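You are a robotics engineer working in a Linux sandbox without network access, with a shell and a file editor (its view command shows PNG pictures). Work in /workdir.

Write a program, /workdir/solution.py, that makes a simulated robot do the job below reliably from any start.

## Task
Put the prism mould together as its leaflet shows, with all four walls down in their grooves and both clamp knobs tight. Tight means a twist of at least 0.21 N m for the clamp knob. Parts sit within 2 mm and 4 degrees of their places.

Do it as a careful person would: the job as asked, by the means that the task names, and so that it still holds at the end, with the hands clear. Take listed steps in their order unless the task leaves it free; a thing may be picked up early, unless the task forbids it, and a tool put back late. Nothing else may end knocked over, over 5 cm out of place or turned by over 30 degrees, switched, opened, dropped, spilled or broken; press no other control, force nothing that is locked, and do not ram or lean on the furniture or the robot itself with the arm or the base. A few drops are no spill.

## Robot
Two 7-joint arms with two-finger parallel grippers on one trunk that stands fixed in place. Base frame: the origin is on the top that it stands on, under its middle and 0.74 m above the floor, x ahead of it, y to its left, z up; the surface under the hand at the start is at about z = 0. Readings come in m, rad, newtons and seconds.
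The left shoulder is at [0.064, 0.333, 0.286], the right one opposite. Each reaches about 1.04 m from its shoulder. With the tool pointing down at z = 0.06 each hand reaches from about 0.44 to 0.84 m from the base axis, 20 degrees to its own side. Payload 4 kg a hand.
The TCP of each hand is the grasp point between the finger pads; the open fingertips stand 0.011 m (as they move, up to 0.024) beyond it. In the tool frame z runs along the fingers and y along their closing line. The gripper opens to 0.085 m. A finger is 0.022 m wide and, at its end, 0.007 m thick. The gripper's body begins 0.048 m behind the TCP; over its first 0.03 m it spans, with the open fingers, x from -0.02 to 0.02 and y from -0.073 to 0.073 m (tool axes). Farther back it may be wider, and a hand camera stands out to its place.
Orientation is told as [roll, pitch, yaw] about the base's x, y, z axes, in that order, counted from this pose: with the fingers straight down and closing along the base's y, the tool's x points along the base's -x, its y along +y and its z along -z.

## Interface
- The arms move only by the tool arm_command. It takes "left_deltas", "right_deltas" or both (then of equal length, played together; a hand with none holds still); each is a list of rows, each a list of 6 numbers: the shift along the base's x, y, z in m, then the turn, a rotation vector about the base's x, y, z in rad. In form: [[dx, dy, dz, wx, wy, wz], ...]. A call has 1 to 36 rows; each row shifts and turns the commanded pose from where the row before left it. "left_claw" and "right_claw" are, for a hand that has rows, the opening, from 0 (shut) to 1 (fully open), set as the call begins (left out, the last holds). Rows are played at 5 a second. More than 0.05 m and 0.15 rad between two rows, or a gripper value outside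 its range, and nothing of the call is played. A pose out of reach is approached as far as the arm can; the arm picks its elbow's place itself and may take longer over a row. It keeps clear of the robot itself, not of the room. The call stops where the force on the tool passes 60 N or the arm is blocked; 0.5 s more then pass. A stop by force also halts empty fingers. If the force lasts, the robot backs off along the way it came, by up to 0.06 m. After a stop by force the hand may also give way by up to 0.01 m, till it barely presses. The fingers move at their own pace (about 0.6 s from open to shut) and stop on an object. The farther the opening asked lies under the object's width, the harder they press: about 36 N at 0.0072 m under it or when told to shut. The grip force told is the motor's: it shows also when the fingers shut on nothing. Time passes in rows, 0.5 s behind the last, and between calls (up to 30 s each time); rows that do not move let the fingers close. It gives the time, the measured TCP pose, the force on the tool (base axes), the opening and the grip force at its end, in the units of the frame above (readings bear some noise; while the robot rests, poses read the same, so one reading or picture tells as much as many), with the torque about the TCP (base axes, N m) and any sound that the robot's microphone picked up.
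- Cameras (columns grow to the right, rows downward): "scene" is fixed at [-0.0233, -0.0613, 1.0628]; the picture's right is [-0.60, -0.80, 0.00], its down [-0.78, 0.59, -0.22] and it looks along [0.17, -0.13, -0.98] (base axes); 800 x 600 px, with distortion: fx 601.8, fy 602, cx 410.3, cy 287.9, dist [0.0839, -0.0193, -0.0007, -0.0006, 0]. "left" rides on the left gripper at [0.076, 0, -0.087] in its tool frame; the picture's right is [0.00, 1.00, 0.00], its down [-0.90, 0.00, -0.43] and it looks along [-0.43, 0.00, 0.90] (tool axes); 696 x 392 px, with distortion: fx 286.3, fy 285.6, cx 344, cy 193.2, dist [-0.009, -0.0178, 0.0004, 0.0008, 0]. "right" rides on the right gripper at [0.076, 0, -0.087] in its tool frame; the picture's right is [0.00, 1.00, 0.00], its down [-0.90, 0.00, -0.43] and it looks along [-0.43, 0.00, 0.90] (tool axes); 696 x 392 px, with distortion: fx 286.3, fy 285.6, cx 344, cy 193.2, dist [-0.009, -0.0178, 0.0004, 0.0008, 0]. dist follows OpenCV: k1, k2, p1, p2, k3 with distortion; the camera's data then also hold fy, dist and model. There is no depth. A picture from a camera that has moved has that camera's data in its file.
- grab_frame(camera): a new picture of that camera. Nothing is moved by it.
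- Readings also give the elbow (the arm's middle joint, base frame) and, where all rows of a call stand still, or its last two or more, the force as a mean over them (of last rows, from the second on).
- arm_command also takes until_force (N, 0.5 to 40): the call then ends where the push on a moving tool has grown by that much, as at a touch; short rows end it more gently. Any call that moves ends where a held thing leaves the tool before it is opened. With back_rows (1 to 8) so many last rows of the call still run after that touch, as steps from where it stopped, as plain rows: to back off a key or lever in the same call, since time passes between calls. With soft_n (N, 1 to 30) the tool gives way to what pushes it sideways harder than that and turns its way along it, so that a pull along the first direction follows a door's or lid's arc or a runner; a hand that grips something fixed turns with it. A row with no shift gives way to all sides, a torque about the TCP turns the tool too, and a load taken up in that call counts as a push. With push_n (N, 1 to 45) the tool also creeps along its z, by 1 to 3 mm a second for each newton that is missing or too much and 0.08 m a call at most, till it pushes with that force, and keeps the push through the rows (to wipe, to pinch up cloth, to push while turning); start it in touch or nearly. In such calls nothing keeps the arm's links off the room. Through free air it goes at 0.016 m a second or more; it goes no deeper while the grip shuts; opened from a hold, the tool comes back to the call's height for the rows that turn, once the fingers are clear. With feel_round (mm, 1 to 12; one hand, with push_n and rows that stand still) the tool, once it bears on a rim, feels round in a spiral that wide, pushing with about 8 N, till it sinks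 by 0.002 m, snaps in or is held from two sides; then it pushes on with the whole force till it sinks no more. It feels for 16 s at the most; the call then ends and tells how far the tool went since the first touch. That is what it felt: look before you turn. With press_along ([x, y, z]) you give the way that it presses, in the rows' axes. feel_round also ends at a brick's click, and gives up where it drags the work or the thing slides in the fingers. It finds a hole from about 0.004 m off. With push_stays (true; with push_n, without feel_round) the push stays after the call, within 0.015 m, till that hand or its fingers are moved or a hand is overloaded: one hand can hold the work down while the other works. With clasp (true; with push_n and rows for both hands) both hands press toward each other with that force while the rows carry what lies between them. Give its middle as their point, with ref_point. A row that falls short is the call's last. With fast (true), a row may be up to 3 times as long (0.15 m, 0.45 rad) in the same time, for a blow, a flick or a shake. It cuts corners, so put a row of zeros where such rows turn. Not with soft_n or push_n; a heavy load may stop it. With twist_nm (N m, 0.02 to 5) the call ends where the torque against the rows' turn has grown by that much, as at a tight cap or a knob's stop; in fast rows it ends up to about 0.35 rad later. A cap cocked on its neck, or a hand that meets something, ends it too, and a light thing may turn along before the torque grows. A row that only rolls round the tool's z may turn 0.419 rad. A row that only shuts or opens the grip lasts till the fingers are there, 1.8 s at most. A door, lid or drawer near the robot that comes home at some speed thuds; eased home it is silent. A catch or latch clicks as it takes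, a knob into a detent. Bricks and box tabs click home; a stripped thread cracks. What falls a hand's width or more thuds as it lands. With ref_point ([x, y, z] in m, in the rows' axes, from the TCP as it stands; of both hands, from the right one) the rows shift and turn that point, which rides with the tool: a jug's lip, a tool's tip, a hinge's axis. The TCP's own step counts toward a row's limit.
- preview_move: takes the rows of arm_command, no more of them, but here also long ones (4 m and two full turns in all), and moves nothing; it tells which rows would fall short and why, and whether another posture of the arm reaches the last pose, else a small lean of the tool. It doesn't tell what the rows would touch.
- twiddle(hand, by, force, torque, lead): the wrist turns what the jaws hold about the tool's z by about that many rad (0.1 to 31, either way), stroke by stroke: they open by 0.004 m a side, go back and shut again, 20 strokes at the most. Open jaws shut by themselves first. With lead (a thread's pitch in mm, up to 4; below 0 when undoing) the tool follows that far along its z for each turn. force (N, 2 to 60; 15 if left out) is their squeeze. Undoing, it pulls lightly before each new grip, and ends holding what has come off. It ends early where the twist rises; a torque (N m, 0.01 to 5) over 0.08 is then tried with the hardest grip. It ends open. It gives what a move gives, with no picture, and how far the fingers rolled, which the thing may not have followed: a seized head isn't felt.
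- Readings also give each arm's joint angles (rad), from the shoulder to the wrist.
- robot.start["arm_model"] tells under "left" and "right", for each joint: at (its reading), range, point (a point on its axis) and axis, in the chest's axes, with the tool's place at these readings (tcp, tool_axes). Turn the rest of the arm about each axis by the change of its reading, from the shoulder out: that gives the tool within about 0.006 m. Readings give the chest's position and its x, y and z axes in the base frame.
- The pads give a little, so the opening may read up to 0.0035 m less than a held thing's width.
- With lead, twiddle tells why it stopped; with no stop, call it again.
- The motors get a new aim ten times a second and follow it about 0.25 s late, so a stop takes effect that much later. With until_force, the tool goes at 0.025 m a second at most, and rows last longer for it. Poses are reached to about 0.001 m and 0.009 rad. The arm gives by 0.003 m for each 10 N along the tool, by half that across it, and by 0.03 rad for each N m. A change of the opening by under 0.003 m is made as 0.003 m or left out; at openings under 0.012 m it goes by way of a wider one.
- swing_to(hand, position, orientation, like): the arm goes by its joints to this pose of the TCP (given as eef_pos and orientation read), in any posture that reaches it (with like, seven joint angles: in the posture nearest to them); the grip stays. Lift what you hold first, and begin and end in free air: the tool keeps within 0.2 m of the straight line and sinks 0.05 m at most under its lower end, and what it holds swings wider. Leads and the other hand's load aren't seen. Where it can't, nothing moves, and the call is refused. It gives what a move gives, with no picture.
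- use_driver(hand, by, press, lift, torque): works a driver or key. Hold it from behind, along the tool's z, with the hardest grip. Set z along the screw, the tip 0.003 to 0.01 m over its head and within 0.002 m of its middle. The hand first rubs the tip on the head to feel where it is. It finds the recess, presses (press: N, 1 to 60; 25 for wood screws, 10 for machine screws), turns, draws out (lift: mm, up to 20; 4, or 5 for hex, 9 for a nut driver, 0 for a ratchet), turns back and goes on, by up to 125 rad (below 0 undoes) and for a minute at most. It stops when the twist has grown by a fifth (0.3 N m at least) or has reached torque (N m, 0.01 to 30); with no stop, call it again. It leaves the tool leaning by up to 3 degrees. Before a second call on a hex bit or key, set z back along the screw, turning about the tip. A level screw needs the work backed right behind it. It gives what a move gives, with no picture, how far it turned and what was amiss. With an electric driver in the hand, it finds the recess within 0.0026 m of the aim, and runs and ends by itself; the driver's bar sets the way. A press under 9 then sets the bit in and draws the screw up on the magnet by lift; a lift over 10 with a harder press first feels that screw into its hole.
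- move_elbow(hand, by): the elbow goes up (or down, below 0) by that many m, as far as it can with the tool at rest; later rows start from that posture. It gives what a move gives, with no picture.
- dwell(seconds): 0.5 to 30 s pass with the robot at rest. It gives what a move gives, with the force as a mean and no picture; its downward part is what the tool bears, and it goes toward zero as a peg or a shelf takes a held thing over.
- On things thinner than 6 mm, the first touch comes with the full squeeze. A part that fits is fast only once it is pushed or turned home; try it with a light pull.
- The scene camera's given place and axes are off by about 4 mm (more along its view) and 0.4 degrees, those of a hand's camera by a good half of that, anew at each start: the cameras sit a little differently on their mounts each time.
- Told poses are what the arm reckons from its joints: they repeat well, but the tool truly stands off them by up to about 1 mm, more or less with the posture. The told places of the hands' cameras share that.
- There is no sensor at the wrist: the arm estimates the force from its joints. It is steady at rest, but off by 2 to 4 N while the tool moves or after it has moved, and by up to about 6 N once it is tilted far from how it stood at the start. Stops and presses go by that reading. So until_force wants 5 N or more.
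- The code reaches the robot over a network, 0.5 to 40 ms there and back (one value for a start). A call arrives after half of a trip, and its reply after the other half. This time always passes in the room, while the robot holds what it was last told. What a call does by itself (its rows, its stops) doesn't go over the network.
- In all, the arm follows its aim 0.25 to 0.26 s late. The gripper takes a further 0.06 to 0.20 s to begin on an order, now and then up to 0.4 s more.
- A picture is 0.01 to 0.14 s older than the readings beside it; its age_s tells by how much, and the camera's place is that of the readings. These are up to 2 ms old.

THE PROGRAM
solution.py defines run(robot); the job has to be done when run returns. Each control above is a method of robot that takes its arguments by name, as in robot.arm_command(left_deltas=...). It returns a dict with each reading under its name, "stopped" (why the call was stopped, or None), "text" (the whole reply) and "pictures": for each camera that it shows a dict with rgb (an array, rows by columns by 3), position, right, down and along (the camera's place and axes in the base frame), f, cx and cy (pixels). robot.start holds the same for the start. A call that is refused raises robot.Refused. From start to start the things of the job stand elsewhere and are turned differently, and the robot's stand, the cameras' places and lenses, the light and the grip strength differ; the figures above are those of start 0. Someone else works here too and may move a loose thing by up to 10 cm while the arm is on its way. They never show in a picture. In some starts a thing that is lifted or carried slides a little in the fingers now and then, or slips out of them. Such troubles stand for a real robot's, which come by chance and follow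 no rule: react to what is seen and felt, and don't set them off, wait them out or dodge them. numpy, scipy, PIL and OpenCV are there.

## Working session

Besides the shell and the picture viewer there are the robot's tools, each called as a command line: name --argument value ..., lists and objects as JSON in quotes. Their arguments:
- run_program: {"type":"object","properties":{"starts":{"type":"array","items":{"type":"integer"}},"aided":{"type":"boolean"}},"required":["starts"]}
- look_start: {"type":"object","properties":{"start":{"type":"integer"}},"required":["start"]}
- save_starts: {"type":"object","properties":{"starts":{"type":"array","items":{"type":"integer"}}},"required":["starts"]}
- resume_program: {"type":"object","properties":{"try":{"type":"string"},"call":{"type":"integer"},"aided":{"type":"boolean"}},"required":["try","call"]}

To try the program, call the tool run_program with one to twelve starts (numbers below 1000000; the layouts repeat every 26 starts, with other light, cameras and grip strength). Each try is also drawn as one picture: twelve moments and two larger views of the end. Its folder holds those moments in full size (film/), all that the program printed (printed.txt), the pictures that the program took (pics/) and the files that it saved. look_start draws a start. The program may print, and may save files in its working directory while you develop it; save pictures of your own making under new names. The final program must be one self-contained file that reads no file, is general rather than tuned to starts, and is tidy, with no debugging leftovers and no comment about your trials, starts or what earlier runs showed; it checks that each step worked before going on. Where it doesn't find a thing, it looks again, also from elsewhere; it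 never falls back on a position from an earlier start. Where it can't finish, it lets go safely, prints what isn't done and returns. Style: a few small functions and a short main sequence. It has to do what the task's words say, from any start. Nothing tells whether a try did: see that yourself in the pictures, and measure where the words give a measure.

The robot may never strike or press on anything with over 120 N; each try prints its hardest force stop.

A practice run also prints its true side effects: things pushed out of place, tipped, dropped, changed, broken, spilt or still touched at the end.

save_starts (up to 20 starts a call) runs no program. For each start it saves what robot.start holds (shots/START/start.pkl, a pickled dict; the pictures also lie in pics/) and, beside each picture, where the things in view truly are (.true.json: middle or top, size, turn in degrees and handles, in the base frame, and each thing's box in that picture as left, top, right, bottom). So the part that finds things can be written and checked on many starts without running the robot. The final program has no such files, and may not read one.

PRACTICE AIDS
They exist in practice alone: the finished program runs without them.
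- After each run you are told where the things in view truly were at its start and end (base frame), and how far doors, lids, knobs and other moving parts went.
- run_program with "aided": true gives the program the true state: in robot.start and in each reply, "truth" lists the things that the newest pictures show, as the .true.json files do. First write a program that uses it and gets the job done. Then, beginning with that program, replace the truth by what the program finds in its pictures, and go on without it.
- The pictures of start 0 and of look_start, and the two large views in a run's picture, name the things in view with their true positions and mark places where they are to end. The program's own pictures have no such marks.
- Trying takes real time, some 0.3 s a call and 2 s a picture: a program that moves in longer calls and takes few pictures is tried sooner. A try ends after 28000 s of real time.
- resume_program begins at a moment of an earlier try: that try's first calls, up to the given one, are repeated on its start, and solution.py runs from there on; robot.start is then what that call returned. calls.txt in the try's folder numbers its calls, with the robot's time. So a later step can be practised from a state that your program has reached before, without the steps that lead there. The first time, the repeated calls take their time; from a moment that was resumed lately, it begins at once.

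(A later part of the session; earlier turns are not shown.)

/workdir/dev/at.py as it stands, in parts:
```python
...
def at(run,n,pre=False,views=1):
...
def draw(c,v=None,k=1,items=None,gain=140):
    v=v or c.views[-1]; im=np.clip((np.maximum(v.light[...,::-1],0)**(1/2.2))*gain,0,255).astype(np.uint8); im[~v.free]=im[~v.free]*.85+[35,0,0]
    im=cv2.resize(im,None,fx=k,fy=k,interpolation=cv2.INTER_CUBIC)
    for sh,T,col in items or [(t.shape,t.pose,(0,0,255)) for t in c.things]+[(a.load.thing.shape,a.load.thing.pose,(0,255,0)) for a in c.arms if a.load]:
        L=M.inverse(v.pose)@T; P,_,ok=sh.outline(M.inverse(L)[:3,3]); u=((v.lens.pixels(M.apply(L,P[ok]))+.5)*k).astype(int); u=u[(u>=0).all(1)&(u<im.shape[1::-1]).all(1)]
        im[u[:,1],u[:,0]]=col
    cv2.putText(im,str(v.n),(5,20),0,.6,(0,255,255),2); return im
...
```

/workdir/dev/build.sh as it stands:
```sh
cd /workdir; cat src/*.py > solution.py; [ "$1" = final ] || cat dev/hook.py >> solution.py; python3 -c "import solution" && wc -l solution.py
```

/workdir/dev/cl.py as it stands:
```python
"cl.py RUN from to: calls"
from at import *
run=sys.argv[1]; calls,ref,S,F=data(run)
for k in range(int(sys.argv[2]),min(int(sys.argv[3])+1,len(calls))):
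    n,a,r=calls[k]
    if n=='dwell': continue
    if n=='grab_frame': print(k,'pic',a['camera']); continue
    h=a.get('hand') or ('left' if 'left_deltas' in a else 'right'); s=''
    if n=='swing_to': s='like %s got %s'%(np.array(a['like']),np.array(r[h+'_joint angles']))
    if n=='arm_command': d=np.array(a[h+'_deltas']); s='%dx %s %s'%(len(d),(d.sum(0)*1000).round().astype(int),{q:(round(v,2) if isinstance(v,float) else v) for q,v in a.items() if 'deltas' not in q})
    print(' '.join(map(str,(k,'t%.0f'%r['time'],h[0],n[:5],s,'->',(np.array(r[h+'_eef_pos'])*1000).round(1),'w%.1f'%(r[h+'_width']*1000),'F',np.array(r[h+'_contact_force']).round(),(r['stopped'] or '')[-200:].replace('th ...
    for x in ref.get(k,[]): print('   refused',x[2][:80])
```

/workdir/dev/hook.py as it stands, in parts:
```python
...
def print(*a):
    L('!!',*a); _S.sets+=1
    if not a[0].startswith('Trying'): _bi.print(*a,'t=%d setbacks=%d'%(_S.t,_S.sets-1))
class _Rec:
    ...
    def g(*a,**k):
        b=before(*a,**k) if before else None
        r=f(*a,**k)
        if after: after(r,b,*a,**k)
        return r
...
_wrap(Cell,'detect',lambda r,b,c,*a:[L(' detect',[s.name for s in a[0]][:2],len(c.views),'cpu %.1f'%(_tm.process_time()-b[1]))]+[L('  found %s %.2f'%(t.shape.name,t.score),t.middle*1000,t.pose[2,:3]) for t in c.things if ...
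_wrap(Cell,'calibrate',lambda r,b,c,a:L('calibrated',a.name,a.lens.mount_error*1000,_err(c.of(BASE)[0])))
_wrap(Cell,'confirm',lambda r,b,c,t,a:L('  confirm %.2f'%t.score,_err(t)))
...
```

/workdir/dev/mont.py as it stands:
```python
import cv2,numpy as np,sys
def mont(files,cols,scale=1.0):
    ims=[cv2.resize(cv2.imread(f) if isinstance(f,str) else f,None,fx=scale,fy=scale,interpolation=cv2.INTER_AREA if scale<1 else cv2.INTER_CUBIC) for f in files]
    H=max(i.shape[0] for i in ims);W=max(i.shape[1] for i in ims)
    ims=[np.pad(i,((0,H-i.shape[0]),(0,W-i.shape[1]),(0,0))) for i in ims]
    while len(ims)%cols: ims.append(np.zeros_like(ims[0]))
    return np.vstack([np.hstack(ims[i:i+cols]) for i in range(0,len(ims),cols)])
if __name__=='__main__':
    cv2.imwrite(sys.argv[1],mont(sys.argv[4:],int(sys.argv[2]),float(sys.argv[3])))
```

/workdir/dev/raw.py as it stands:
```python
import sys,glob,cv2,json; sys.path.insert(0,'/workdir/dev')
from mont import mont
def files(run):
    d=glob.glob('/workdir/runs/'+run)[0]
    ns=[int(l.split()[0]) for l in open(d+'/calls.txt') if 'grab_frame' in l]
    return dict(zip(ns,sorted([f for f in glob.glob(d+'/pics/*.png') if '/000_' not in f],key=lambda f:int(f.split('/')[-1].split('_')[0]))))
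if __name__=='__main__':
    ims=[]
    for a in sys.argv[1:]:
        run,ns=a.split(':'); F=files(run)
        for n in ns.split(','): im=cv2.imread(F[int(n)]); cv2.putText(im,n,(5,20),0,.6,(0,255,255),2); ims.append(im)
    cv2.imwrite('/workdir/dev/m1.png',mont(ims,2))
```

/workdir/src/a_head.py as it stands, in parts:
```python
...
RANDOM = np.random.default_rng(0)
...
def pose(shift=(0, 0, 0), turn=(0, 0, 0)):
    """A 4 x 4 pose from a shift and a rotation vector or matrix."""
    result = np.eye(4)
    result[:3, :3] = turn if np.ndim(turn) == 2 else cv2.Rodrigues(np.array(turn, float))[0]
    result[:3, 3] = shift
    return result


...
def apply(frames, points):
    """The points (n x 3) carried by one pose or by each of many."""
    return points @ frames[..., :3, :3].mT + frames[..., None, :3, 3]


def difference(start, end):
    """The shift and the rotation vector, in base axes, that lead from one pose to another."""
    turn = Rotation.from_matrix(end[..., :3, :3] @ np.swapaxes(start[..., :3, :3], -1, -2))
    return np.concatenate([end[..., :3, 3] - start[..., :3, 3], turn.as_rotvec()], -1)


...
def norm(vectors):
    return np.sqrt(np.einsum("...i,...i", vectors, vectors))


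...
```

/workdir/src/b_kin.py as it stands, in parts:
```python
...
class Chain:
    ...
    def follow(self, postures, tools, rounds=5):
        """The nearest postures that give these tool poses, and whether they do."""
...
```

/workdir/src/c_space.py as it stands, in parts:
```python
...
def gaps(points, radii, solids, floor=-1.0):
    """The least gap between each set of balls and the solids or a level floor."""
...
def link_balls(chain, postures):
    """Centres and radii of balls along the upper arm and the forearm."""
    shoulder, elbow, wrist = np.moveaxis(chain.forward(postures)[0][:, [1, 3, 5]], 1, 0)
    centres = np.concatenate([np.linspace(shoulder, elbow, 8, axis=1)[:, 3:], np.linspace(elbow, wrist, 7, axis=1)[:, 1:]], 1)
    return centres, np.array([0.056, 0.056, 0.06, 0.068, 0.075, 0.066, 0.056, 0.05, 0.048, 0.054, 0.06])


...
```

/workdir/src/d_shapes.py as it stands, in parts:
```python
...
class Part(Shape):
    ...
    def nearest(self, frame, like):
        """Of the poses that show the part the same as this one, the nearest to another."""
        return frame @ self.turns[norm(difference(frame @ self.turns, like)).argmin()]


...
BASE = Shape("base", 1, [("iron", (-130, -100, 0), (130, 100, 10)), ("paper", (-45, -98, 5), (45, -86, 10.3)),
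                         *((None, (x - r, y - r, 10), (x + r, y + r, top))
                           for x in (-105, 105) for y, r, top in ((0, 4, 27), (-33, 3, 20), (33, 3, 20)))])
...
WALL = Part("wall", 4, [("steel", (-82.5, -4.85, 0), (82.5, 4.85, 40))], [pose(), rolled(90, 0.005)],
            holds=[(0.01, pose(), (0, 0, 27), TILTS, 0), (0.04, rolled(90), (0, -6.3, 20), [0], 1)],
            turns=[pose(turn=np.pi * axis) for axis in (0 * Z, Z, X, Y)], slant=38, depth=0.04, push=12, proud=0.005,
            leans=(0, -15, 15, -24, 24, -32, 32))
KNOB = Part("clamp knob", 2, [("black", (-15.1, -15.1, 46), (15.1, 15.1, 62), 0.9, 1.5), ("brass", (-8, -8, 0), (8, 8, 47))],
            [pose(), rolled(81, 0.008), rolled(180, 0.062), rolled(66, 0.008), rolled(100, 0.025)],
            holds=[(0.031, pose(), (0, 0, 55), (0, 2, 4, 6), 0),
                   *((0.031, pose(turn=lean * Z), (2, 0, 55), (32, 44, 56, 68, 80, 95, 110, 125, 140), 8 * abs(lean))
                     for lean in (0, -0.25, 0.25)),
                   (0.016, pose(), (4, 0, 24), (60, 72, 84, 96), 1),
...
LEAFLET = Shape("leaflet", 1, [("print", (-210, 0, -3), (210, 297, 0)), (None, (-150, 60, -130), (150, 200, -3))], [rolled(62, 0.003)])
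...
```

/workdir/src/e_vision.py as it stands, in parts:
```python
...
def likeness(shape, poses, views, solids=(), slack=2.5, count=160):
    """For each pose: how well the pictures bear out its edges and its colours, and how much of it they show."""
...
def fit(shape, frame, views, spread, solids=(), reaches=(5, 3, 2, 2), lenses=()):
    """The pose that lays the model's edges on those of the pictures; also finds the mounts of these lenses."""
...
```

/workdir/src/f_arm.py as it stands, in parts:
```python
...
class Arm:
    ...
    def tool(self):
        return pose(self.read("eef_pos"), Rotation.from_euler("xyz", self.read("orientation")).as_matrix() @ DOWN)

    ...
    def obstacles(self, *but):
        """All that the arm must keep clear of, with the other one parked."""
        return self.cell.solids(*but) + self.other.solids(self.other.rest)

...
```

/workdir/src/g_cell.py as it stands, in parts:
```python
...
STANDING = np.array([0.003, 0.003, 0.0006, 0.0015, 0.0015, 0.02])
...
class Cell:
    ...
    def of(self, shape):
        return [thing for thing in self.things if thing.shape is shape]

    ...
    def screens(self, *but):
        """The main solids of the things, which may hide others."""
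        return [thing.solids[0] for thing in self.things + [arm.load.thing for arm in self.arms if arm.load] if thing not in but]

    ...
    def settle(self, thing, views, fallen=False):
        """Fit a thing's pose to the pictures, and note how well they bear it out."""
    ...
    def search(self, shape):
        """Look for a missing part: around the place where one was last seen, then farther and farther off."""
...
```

```bash
cd /workdir/dev && cat > t30.py <<'E'
from at import *
for x in sys.argv[1:]:
  run,ns=x.split(':')
  for n in map(int,ns.split(',')):
    L=[l for l in open(f'/workdir/runs/{run}/log.txt') if ' take ' in l and int(l.split()[0])<n][-1]; num=int(re.search(r'grasp (\d+)',L)[1])
    c0=at(run,n,pre=True); c=at(run,n); a=c.arm; part=KNOB if 'knob' in L else WALL
    b,t=[min(cc.of(part),key=lambda t:norm(t.middle-a.tool[:3,3])) for cc in(c0,c)]; g=part.grasps; P=part.nearest(t.pose,b.pose); T=P@g.tools[num]
    q,ok=a.chain.follow(a.posture,T,12); links,r=link_balls(a.chain,q); H=apply(T,g.hands[num][:,:3])
    print(run[9:],n,difference(b.pose@g.tools[num],T)*1000,ok,q[0],L.split('tilt')[1].strip(),'links %.1f hand %.1f'%(gaps(links,r,a.obstacles(t),.1)[0]*1000-10,gaps(H,g.hands[num][:,3],a.obstacles(t),0)*1000))
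E
OMP_NUM_THREADS=1 python3 t30.py 022_start116:327,335,345 022_start104:250 022_start108:381 022_start110:292; grep -E 'take|let go' ../runs/022_start116/log.txt | tail -12 | cut -c1-130
```

```text
116 327 [  0.59  -0.97  -0.1  123.43  87.91 -30.19] [ True] [ 1.7   1.35 -0.32  0.77  0.72  1.85 -2.53] 49 [ 1.63  1.36 -0.61  0.88  0.98  1.88 -2.81] links -19.7 hand 2.0
116 335 [  -0.81    1.49   -0.16 -105.82  -74.45   16.82] [False] [ 1.62  1.12 -0.46  1.28  0.9   1.47 -3.05] 37 [ 1.52  1.2  -0.65  1.18  0.97  1.61 -2.98] links 25.8 hand 0.9
116 345 [-0.05 -0.08 -0.    0.   -0.   -0.04] [ True] [ 1.73  1.3  -0.29  0.89  0.73  1.76 -2.7 ] 49 [ 1.63  1.36 -0.61  0.88  0.98  1.88 -2.78] links -24.7 hand 4.8
104 250 [  -7.74   -5.23  -16.88   75.07 -300.2    22.51] [ True] [-1.45  1.62  0.92  1.93 -0.74  1.81 -1.42] 63 [-1.31  1.5   1.11  2.16 -0.8   1.71 -1.47] links -87.8 hand -25.2
108 381 [  4.06  -1.23   0.52  61.98 331.39 -62.22] [ True] [-0.94  0.75  0.06  2.21 -0.12  0.79  2.3 ] 26 [-1.2   0.65 -0.    2.39 -0.29  0.55  2.81] links 42.2 hand -3.9
110 292 [ 12.89   5.64 -15.29 159.89 207.96 218.55] [False] [-0.27  1.67  0.16  0.43 -0.08  1.64  3.05] 22 [-0.47  1.23 -0.    0.64 -0.11  1.63  2.86] links -87.4 hand 5.0
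348   798 take left clamp knob [ 103.56 -153.47   12.85] grasp 9 tilt 49 [ 1.63  1.36 -0.61  0.88  0.98  1.87 -2.81]
361   821 take left clamp knob [ 103.67 -153.53   12.85] grasp 9 tilt 49 [ 1.63  1.36 -0.61  0.88  0.98  1.88 -2.81]
374   844 take left clamp knob [ 103.47 -153.73   12.85] grasp 8 tilt 49 [ 1.63  1.36 -0.61  0.88  0.98  1.88  0.34]
388   873 take left clamp knob [ 103.3  -153.69   12.85] grasp 9 tilt 49 [ 1.63  1.36 -0.61  0.88  0.98  1.88 -2.81]
403   906 take left clamp knob [ 103.42 -153.5    12.85] grasp 9 tilt 49 [ 1.63  1.36 -0.61  0.88  0.98  1.87 -2.81]
416   931 take left clamp knob [ 103.45 -153.44   12.85] grasp 9 tilt 49 [ 1.63  1.36 -0.61  0.89  0.98  1.87 -2.81]
429   956 take left clamp knob [ 103.5  -153.53   12.85] grasp 8 tilt 49 [ 1.63  1.36 -0.61  0.88  0.98  1.87  0.33]
442   985 take left clamp knob [ 103.75 -153.49   11.92] grasp 9 tilt 50 [ 1.63  1.37 -0.61  0.86  0.99  1.89 -2.79]
458  1021 take left clamp knob [ 103.44 -153.56   12.85] grasp 8 tilt 49 [ 1.63  1.36 -0.61  0.88  0.98  1.88  0.33]
472  1051 take left clamp knob [ 103.36 -153.54   12.85] grasp 9 tilt 49 [ 1.63  1.36 -0.61  0.88  0.98  1.88 -2.81]
486  1084 take left clamp knob [ 103.44 -153.58   12.85] grasp 50 tilt 19 [ 1.28  0.97 -0.76  1.69  1.14  1.08 -0.14]
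511  1133   let go [ 480.69 -341.06   -1.58] [ 0.  0.  0. -0. -0. -0.]
```

```bash
cd /workdir/dev && export OMP_NUM_THREADS=1 && ./lg 022_start117 260 315 zzz | cut -c1-140;  python3 cl.py 022_start117 273 276; python3 - <<'E'
from at import *
c=at('022_start128',91,views=3); ims=[draw(c,v) for v in c.views]
c=at('022_start128',280); ims+=[draw(c)]
cv2.imwrite('m1.png',mont(ims,2))
E
```

```text
261 482 confirm 0.78 wall at [212.1 -100. 31. ] yaw -45.5 tilt 1.9 | err [-0.9 -1. 1. ] yaw 135.0 tilt 0
261 482 take right wall [-105.63 -23.3 20. ] grasp 284 tilt 50 [2.44 1.23 0.64 1.19 -0.33 1.72 -2.69]
273 516 confirm 0.71 wall at [-104.7 -24.1 20. ] yaw 129.4 tilt 0.0 | err [-0.7 -0.1 0. ] yaw 129.0 tilt 0
275 521 touch [-13.58 0.25 15.14 4.43 1.96 -1.65] [3. 3.8 0.3]
275 521 !! Trying again: the right hand met something on its way.
277 527 take right wall [-104.72 -24.1 20. ] grasp 284 tilt 50 [2.44 1.23 0.64 1.2 -0.33 1.72 -2.68]
282 534 confirm 0.79 wall at [-104.6 -24. 20. ] yaw 129.4 tilt 0.0 | err [-0.6 0. 0. ] yaw 129.0 tilt 0
284 539 touch [-14.13 1.03 15.24 0.56 -1.21 0.32] [2.7 3.5 -0.1]
284 539 !! Trying again: the right hand met something on its way.
286 545 take right wall [-104.56 -23.99 20. ] grasp 307 tilt 50 [2.44 1.23 0.64 1.2 -0.33 1.72 0.46]
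291 562 confirm 0.74 wall at [-103.6 -24.3 20. ] yaw 129.1 tilt 0.0 | err [0.4 -0.3 0. ] yaw 129.0 tilt 0
296 569 confirm 0.66 wall at [-103.4 -24.4 20. ] yaw 129.1 tilt 0.0 | err [0.6 -0.4 0. ] yaw 129.0 tilt 0
300 577 width 0.01 30.0
303 579 inspect [0.26 0.05 -0. 0.04 -0.3 0.64] 0.01 wall at [-172.7 -24.4 101.8] yaw 129.1 tilt 0.5 | err [1.3 -0.4 -0.2] yaw 129.0 tilt 0
312 603 inspect [-0.05 -0.05 -0.03 -0.02 0.24 -0.6 ] 0.01 wall at [519.6 -599.9 107.1] yaw 139.9 tilt 0.2 | err [-0.4 0.1 -0.9] yaw 140.0 ti
315 611 touch [0.56 -0.43 5.06 -4.41 -0.32 -1.87] [2.4 4. -1.6]
315 611 let go [520.54 -600.63 -0.85] [0. 0. -0. 0. -0. -0.]
273 pic right
274 t517 r arm_c 1x [1 -1 0 0 0 3] {'until_force': 10} -> [-194.3 -1. 117. ] w29.6 F [2. 3. 1.] 
275 t521 r arm_c 5x [70 0 -70 0 0 0] {'until_force': 10} -> [-137.3 -0.7 62.5] w29.6 F [3. 4. 0.] stopped in row 5 (right hand): TOUCH
276 t522 r arm_c 1x [0 0 12 0 0 0] {'until_force': 20} -> [-138.2 -0.9 73.6] w29.6 F [3. 3. -0.] 
```

View /workdir/dev/m1.png

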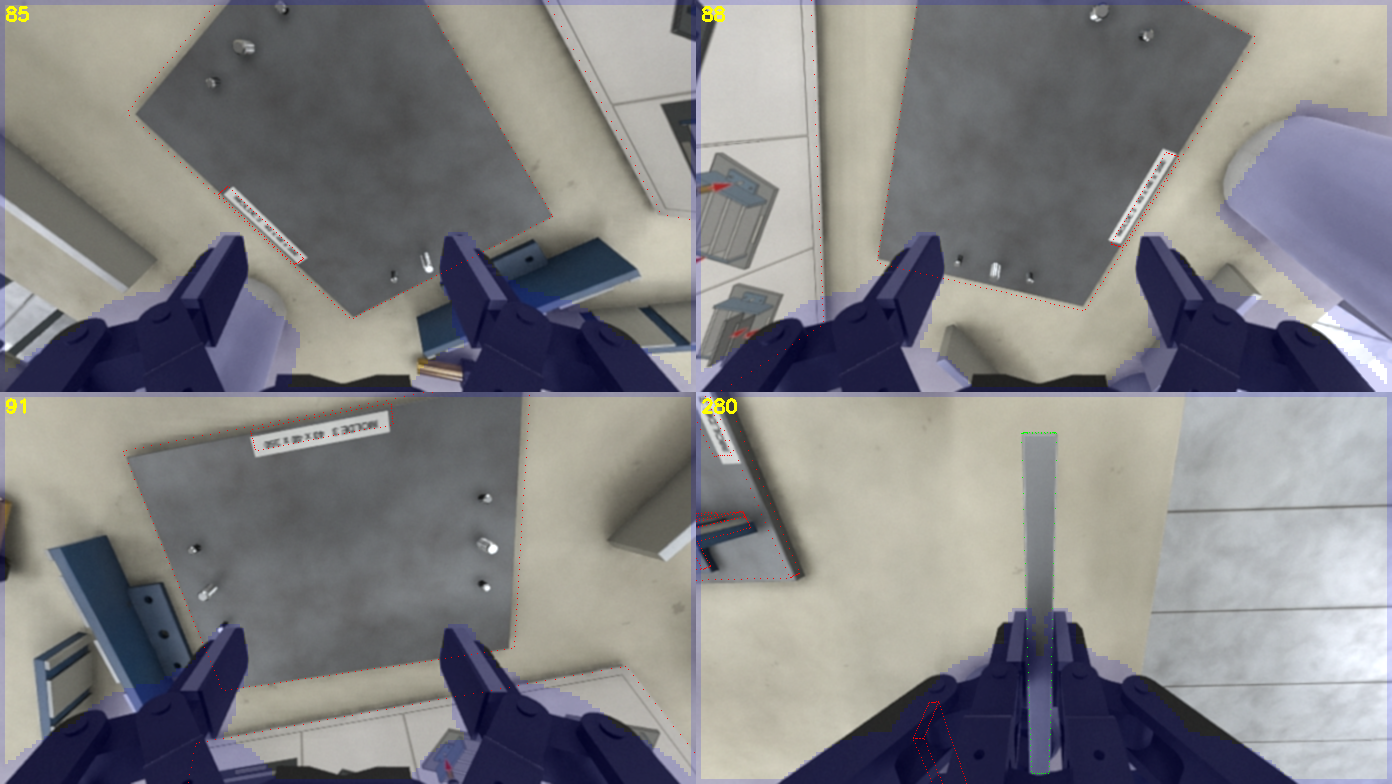

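```bash
cd /workdir/dev && export OMP_NUM_THREADS=1 && cat > t31.py <<'E'
"calibration replays"
from at import *
import os
for d in sorted(glob.glob('/workdir/runs/'+sys.argv[1])):
    run=os.path.basename(d); out=[]
    for l in open(d+'/log.txt'):
        if 'calibrated' in l:
            n=int(l.split()[0]); c=at(run,n,views=3); a=c.arm; b=c.of(BASE)[0]; sc=lambda T:likeness(BASE,T[None],c.views,c.screens(b),1.5,None)[0][0]
            s0,m0=sc(b.pose),a.lens.mount_error.copy(); P0=at(run,n-1,views=0).of(BASE)[0].pose; r=[]
            for k in range(4):
                T=P0@pose(RANDOM.normal(0,.003*(k>0),3)*[1,1,0]); a.lens.mount_error=RANDOM.normal(0,1,6)*np.repeat([.002,.004],3)*(k>0)
                for reaches in eval(sys.argv[2]): T=fit(BASE,T,c.views,STANDING,c.screens(b),reaches,[a.lens])
                r.append('%.2f/%.1f'%(sc(T),1000*norm((a.lens.mount_error-m0)[:3])))
            out.append('%s %.2f> '%(a.name[0],s0)+' '.join(r))
    print(run[9:],'  '.join(out))
E
python3 t31.py '022*' '[(16,12,8,6),(4,3,2,2)]' > o0.txt & python3 - <<'E'
from at import *
c=at('022_start126',41,views=16); t=c.of(LEAFLET)[0]
P=np.array([t.pose@pose(x*X) for x in np.arange(-.1,.31,.035)])
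for v in likeness(LEAFLET,P,c.views,(),3.5): print(v)
t.pose=t.pose@pose(.21*X); c.settle(t,c.views); print(t.score,t.middle)
E
wait; cat o0.txt
```

```text
[0.63 0.15 0.17 0.34 0.23 0.39 0.34 0.34 0.44 0.63 0.26 0.22]
[0.9  0.66 0.92 0.98 0.89 0.89 0.84 0.94 0.98 0.98 0.92 0.89]
[0.31 0.37 0.41 0.43 0.25 0.3  0.42 0.47 0.64 0.79 0.93 1.05]
0.6032688068069114 [ 0.58 -0.29  0.13]
104 l 0.87> 0.88/0.2 0.88/0.2 0.88/0.2 0.88/0.2  r 0.85> 0.87/0.4 0.87/0.4 0.87/0.4 0.87/0.4
105 l 0.84> 0.85/0.1 0.85/0.1 0.85/0.1 0.85/0.1  r 0.86> 0.87/0.1 0.87/0.1 0.87/0.1 0.87/0.1
107 l 0.85> 0.87/0.3 0.87/0.3 0.87/0.3 0.87/0.3  r 0.85> 0.88/0.4 0.88/0.4 0.88/0.4 0.88/0.4
108 l 0.84> 0.86/0.3 0.86/0.3 0.86/0.3 0.86/0.3  r 0.87> 0.87/0.1 0.87/0.1 0.87/0.1 0.87/0.1
110 l 0.85> 0.85/0.4 0.85/0.4 0.85/0.4 0.85/0.3  r 0.87> 0.87/0.0 0.87/0.0 0.87/0.0 0.87/0.0
111 l 0.87> 0.87/0.1 0.87/0.1 0.87/0.1 0.87/0.1  r 0.86> 0.86/0.1 0.86/0.1 0.86/0.1 0.86/0.1
116 l 0.80> 0.82/0.2 0.82/0.2 0.82/0.2 0.82/0.2  r 0.88> 0.87/0.2 0.87/0.2 0.87/0.2 0.87/0.2
117 l 0.86> 0.87/0.1 0.87/0.1 0.87/0.1 0.87/0.1  r 0.76> 0.80/0.5 0.80/0.5 0.80/0.5 0.80/0.5
120 l 0.84> 0.85/0.1 0.85/0.1 0.85/0.1 0.85/0.1  r 0.88> 0.88/0.0 0.88/0.0 0.88/0.0 0.88/0.0
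122 l 0.85> 0.86/0.3 0.86/0.3 0.86/0.3 0.86/0.3  r 0.86> 0.86/0.4 0.86/0.4 0.86/0.4 0.86/0.4
126 l 0.82> 0.83/0.2 0.83/0.2 0.83/0.2 0.83/0.2
128 l 0.45> 0.87/3.5 0.87/3.5 0.87/3.5 0.87/3.5  r 0.85> 0.86/0.2 0.86/0.2 0.86/0.2 0.86/0.2
```

```bash
cd /workdir && sh dev/build.sh && wc -l src/*.py solution.py && cat src/a_head.py src/b_kin.py src/c_space.py
```

```text
1564 solution.py
    57 src/a_head.py
    71 src/b_kin.py
   125 src/c_space.py
   182 src/d_shapes.py
   254 src/e_vision.py
   184 src/f_arm.py
   234 src/g_cell.py
   110 src/h_plan.py
   281 src/i_work.py
  1564 solution.py
  3062 total
"""Assemble the prism mould: both end plates, the four walls, then the two clamp knobs."""
import contextlib
import copy
import functools
import itertools

import cv2
import numpy as np
from scipy.sparse.csgraph import dijkstra
from scipy.spatial.distance import cdist
from scipy.spatial.transform import Rotation

HANDS = ("left", "right")
X, Y, Z = np.eye(3)
DOWN = np.diag([-1.0, 1.0, -1.0])
OPEN, JAW_PLAY = 0.085, 0.02
PADS, EYE = np.array([0, 0, 0.013]), np.array([0.076, 0, -0.087])
RANDOM = np.random.default_rng(0)


# ---------------------------------------------------------------- rigid motions

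def pose(shift=(0, 0, 0), turn=(0, 0, 0)):
    """A 4 x 4 pose from a shift and a rotation vector or matrix."""
    result = np.eye(4)
    result[:3, :3] = turn if np.ndim(turn) == 2 else cv2.Rodrigues(np.array(turn, float))[0]
    result[:3, 3] = shift
    return result


def inverse(frame):
    return pose(-frame[:3, :3].T @ frame[:3, 3], frame[:3, :3].T)


def apply(frames, points):
    """The points (n x 3) carried by one pose or by each of many."""
    return points @ frames[..., :3, :3].mT + frames[..., None, :3, 3]


def difference(start, end):
    """The shift and the rotation vector, in base axes, that lead from one pose to another."""
    turn = Rotation.from_matrix(end[..., :3, :3] @ np.swapaxes(start[..., :3, :3], -1, -2))
    return np.concatenate([end[..., :3, 3] - start[..., :3, 3], turn.as_rotvec()], -1)


def moved(frame, shift, turn=(0, 0, 0)):
    """The pose shifted, and turned about its own origin, in base axes."""
    return pose(frame[:3, 3] + shift, pose(turn=turn)[:3, :3] @ frame[:3, :3])


def norm(vectors):
    return np.sqrt(np.einsum("...i,...i", vectors, vectors))


def unit(vectors):
    return vectors / (norm(vectors)[..., None] + 1e-12)


# ---------------------------------------------------------------- kinematics

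class Chain:
    """Kinematics of one arm, for many postures at a time."""

    def __init__(self, model, chest):
        points = np.array(model["point"] + [model["tcp"]]) + chest
        axes, tool = unit(np.array(model["axis"])), np.array(model["tool_axes"]).T
        for i, angle in enumerate(model["at"]):
            back = pose(turn=-angle * axes[i])[:3, :3]
            points[i + 1:] = (points[i + 1:] - points[i]) @ back.T + points[i]
            axes[i + 1:], tool = axes[i + 1:] @ back.T, back @ tool
        self.points, self.axes, self.tool = points, axes.round(), tool.round()
        self.low, self.high = np.array(model["range"]).T

    def forward(self, postures):
        """Joint places (with the TCP last), joint axes and tool poses."""
        postures = np.atleast_2d(postures)
        turn = np.tile(np.eye(3), (len(postures), 1, 1))
        places, axes = [np.tile(self.points[0], (len(postures), 1))], []
        for axis, link, angle in zip(self.axes, np.diff(self.points, axis=0), postures.T[..., None, None]):
            cross = np.cross(np.eye(3), axis)
            turn = turn @ (np.eye(3) + np.sin(angle) * cross + (1 - np.cos(angle)) * (cross @ cross))
            axes.append(turn @ axis)
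            places.append(places[-1] + turn @ link)
        tools = np.tile(np.eye(4), (len(postures), 1, 1))
        tools[:, :3, :3], tools[:, :3, 3] = turn @ self.tool, places[-1]
        return np.stack(places, 1), np.stack(axes, 1), tools

    def margin(self, postures):
        """How far each posture is from a joint's end or a stretched elbow."""
        room = np.minimum(postures - self.low, self.high - postures)
        return np.minimum(room.min(-1), 0.4 * postures[..., 3] - 0.06)

    def follow(self, postures, tools, rounds=5):
        """The nearest postures that give these tool poses, and whether they do."""
        for _ in range(rounds):
            places, axes, now = self.forward(postures)
            error = difference(now, tools)
            rates = np.concatenate([np.cross(axes, places[:, 7:] - places[:, :7]), axes], 2)
            step = rates @ np.linalg.solve(rates.mT @ rates + 2e-5 * np.eye(6), error[..., None])
            postures = np.clip(postures + np.clip(step[..., 0], -0.4, 0.4), self.low, self.high)
        return postures, np.abs(error).max(1) < 5e-4

    def solve(self, tools, swivels=np.linspace(-1.6, 1.6, 9)):
        """All postures for these tool poses over the elbow's swivel, with the index of their pose."""
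        tools = np.reshape(tools, (-1, 4, 4))
        upper, fore, hand = np.diff(self.points[[1, 3, 5, 7], 2])
        span = tools[:, :3, 3] - hand * tools[:, :3, 2] - [*self.points[0, :2], self.points[1, 2]]
        bend = np.arccos(np.clip((norm(span) ** 2 - upper ** 2 - fore ** 2) / (2 * upper * fore), -1, 1))
        index = np.repeat(np.flatnonzero((bend > 0.1) & (bend < self.high[3] + 0.02)), len(swivels))
        if not len(index):
            return np.zeros((0, 7)), index
        way, bend = unit(span[index]), bend[index]
        lean = np.arccos(way[:, 2]) - np.arctan2(fore * np.sin(bend), upper + fore * np.cos(bend))
        shoulder = (Rotation.from_rotvec(way * (np.resize(swivels, len(index))[:, None] + 1e-3))
                    * Rotation.from_euler("ZY", np.c_[np.arctan2(way[:, 1], way[:, 0]), lean]))
        elbow = shoulder * Rotation.from_rotvec(bend[:, None] * Y)
        wrist = elbow.inv() * Rotation.from_matrix(tools[index, :3, :3] @ self.tool.T)
        first, last = ([angles, angles * [1, -1, 1] + [np.pi, 0, np.pi]]
                       for angles in (shoulder.as_euler("ZYZ"), wrist.as_euler("ZYZ")))
        postures = np.concatenate([np.c_[a, bend, b] for a in first for b in last]) * self.axes.sum(1)
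        postures, index = (postures + np.pi) % (2 * np.pi) - np.pi, np.tile(index, 4)
        near = self.margin(postures) > -0.03
        if not near.any():
            return postures[near], index[near]
        postures, exact = self.follow(postures[near], tools[index[near]], 4)
        good = exact & (self.margin(postures) > 0.015)
        return postures[good], index[near][good]



# ---------------------------------------------------------------- free space

def box(frame, low, high, radius=0.0):
    """A solid: a box grown by a radius, as rows of [axes, offset, half size, radius]."""
    low, high = np.array(low, float), np.array(high, float)
    return np.c_[inverse(frame @ pose((low + high) / 2))[:3], (high - low) / 2, [radius] * 3]


def rod(start, end, radius):
    span = np.subtract(end, start) + 1e-6
    return box(pose(start, unit(unit(span) + Z) * np.pi), 0 * Z, norm(span) * Z, radius)


def gaps(points, radii, solids, floor=-1.0):
    """The least gap between each set of balls and the solids or a level floor."""
    solids, gap = np.array(solids, np.float32), points[..., 2] - floor
    flat = points.reshape(-1, 3).astype(np.float32).T
    for solid in solids:
        outside = np.maximum(np.abs(solid[:, :3] @ flat + solid[:, 3:4]) - solid[:, 4:5], 0)
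        gap = np.minimum(gap, (norm(outside.T) - solid[0, 5]).reshape(gap.shape))
    return (gap - radii).min(-1)


def screened(eyes, points, solids):
    """Whether a solid stands between the eye and each point."""
    eyes, points = np.broadcast_arrays(eyes, points)
    shape, hit = points.shape[:-1], np.zeros(points.size // 3, bool)
    sight, points = (np.ascontiguousarray(part.reshape(-1, 3).T, np.float32) for part in (eyes - points, points))
    for solid in np.array(solids, np.float32):
        rate = 1 / (solid[:, :3] @ sight + 1e-12)
        middle, half = -rate * (solid[:, :3] @ points + solid[:, 3:4]), np.abs(rate) * (solid[:, 4:5] + solid[:, 5:] - 1e-4)
        hit |= np.maximum((middle - half).max(0), 0) < np.minimum((middle + half).min(0), 1)
    return hit.reshape(shape)


MAST = [rod((0, 0, -0.05), (0, 0, 0.03), 0.054), rod((0, 0, 0.03), (0, 0, 0.085), 0.04),
        box(pose(), (-0.08, -0.028, 0.088), (0.073, 0.028, 0.122)),
        box(pose(), (-0.105, -0.025, 0.099), (-0.055, 0.025, 0.111), 0.012),
        rod((0, 0, 0.11), (-0.165, 0, 0.8), 0.022), rod((-0.15, -0.05, 0.87), (-0.15, 0.05, 0.87), 0.1)]


JOINT_REACH = np.array([0.8, 0.8, 0.5, 0.5, 0.3, 0.3, 0.1])


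def fingertip(opening):
    """How far the fingertips stand beyond the TCP."""
    return 0.024 - 0.013 * (max(opening, 0) / OPEN) ** 2.4


def hand_balls(opening):
    """Balls (x, y, z, radius) in the tool frame that cover the fingers, the gripper and its camera."""
    tip, jaw = fingertip(opening), opening / 2
    side = [(x, jaw + 0.0035, tip - back, 0.004) for x in (-0.0075, 0, 0.0075) for back in (0.0035, 0.011, 0.019)]
    side += [(0, jaw + 0.006, tip - 0.031, 0.011), (0, jaw + 0.013, tip - 0.047, 0.016),
             (0, jaw + 0.017, tip - 0.06, 0.017), (0, jaw / 2 + 0.035, -0.056, 0.019), (0, 0.054, -0.077, 0.021),
             (0, jaw / 2 + 0.012, -0.058, 0.02), (0.083, 0.012, -0.103, 0.028), (0.055, 0.024, -0.155, 0.028)]
    middle = [(0, 0, -0.09, 0.042), (0, 0, -0.12, 0.046), (0, 0, -0.155, 0.046), (0, 0, -0.19, 0.044),
              (0, 0, -0.23, 0.044), (0, 0, -0.27, 0.054), (-0.042, 0, -0.098, 0.025), (0.05, 0, -0.12, 0.026)]
    return np.vstack([side, np.multiply(side, [1, -1, 1, 1]), middle])


def swept(balls):
    """Balls that cover the room which these take up in a full roll of the wrist."""
    rings = np.unique(np.c_[norm(balls[:, :2]), 0 * balls[:, 1], balls[:, 2:]].round(4), axis=0)
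    return np.vstack([rings @ pose(turn=k * np.pi / 8 * Z) for k in range(16)])


def link_balls(chain, postures):
    """Centres and radii of balls along the upper arm and the forearm."""
    shoulder, elbow, wrist = np.moveaxis(chain.forward(postures)[0][:, [1, 3, 5]], 1, 0)
    centres = np.concatenate([np.linspace(shoulder, elbow, 8, axis=1)[:, 3:], np.linspace(elbow, wrist, 7, axis=1)[:, 1:]], 1)
    return centres, np.array([0.056, 0.056, 0.06, 0.068, 0.075, 0.066, 0.056, 0.05, 0.048, 0.054, 0.06])


def postures_between(chain, start, goal, count, spread):
    """Random postures around the way from start to goal, many of them with the arm drawn in and all with the hand hanging."""
    share = np.clip(RANDOM.uniform(-0.2, 1.2, (count, 1)) + RANDOM.normal(0, spread / 2, (count, 7)), 0, 1)
    postures = start + share * (goal - start)
    lean, bend = RANDOM.uniform([-0.7, 1.4], [0.3, 2.3], (count, 2)).T
    drawn_in = np.c_[lean, 0 * lean, bend, 0 * lean, np.pi - lean - bend]
    postures[:, 1:6] += np.minimum(RANDOM.uniform(0, 2.5 * spread, (count, 1)), 1) * (drawn_in - postures[:, 1:6])
    postures += RANDOM.normal([0, -0.5, 0, 0, 0, 0, 0], [1, 1, 1, 1, 1, 1, 2], (count, 7)) * RANDOM.uniform(0, spread, (count, 1))
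    return postures[(chain.forward(postures)[2][:, 2, 2] < max(spread - 1, -0.5)) & (chain.margin(postures) > 0.05)]


def open_way(cost, passable, tries):
    """The nodes of a cheap way from node 0 to node 1 over passable legs, with its corners cut; empty if none is found."""
    for _ in range(tries):
        onward, way = dijkstra(cost, indices=1, return_predecessors=True)[1], [0]
        while onward[way[-1]] >= 0:
            way.append(onward[way[-1]])
        barred = [leg for leg in itertools.pairwise(way) if not passable(*leg)]
        for leg in barred:
            cost[leg] = cost[leg[::-1]] = np.inf
        if not barred:
            break
    if barred or way == [0]:
        return []
    short = [0]
    while short[-1] != 1:
        short.append(next(node for node in way[::-1] if passable(short[-1], node)))
    return short


def route(chain, start, goal, clearance):
    """Postures that lead from start to goal in short free swings (a lazy random road map), or None."""
    ends = np.array([start, goal])
    at_ends = clearance(ends) - 0.002

    def free(postures):
        return clearance(postures) >= np.minimum((at_ends + 0.03 * cdist(postures, ends)).min(1), 0.02)

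    def steps(a, b, size):
        return np.linspace(a, b, int(np.abs(b - a) @ JOINT_REACH / size) + 2)[1:]

    for count, spread, power in (60, 0.2, 1), (100, 0.35, 2), (250, 0.5, 3), (500, 0.5, 3), (600, 0.7, 3), (800, 1.0, 3):
        nodes = postures_between(chain, start, goal, count, spread)
        nodes = np.vstack([ends, nodes[free(nodes)]])
        cost = cdist(nodes, nodes, "minkowski", p=3, w=JOINT_REACH ** (power - 1)) ** power + 0.1 ** power
        way = open_way(cost, functools.cache(lambda a, b: free(steps(nodes[a], nodes[b], 0.025)).all()), 60 * power)
        if way:
            return np.vstack([steps(*leg, 1.6) for leg in itertools.pairwise(nodes[way])])
    return None
```

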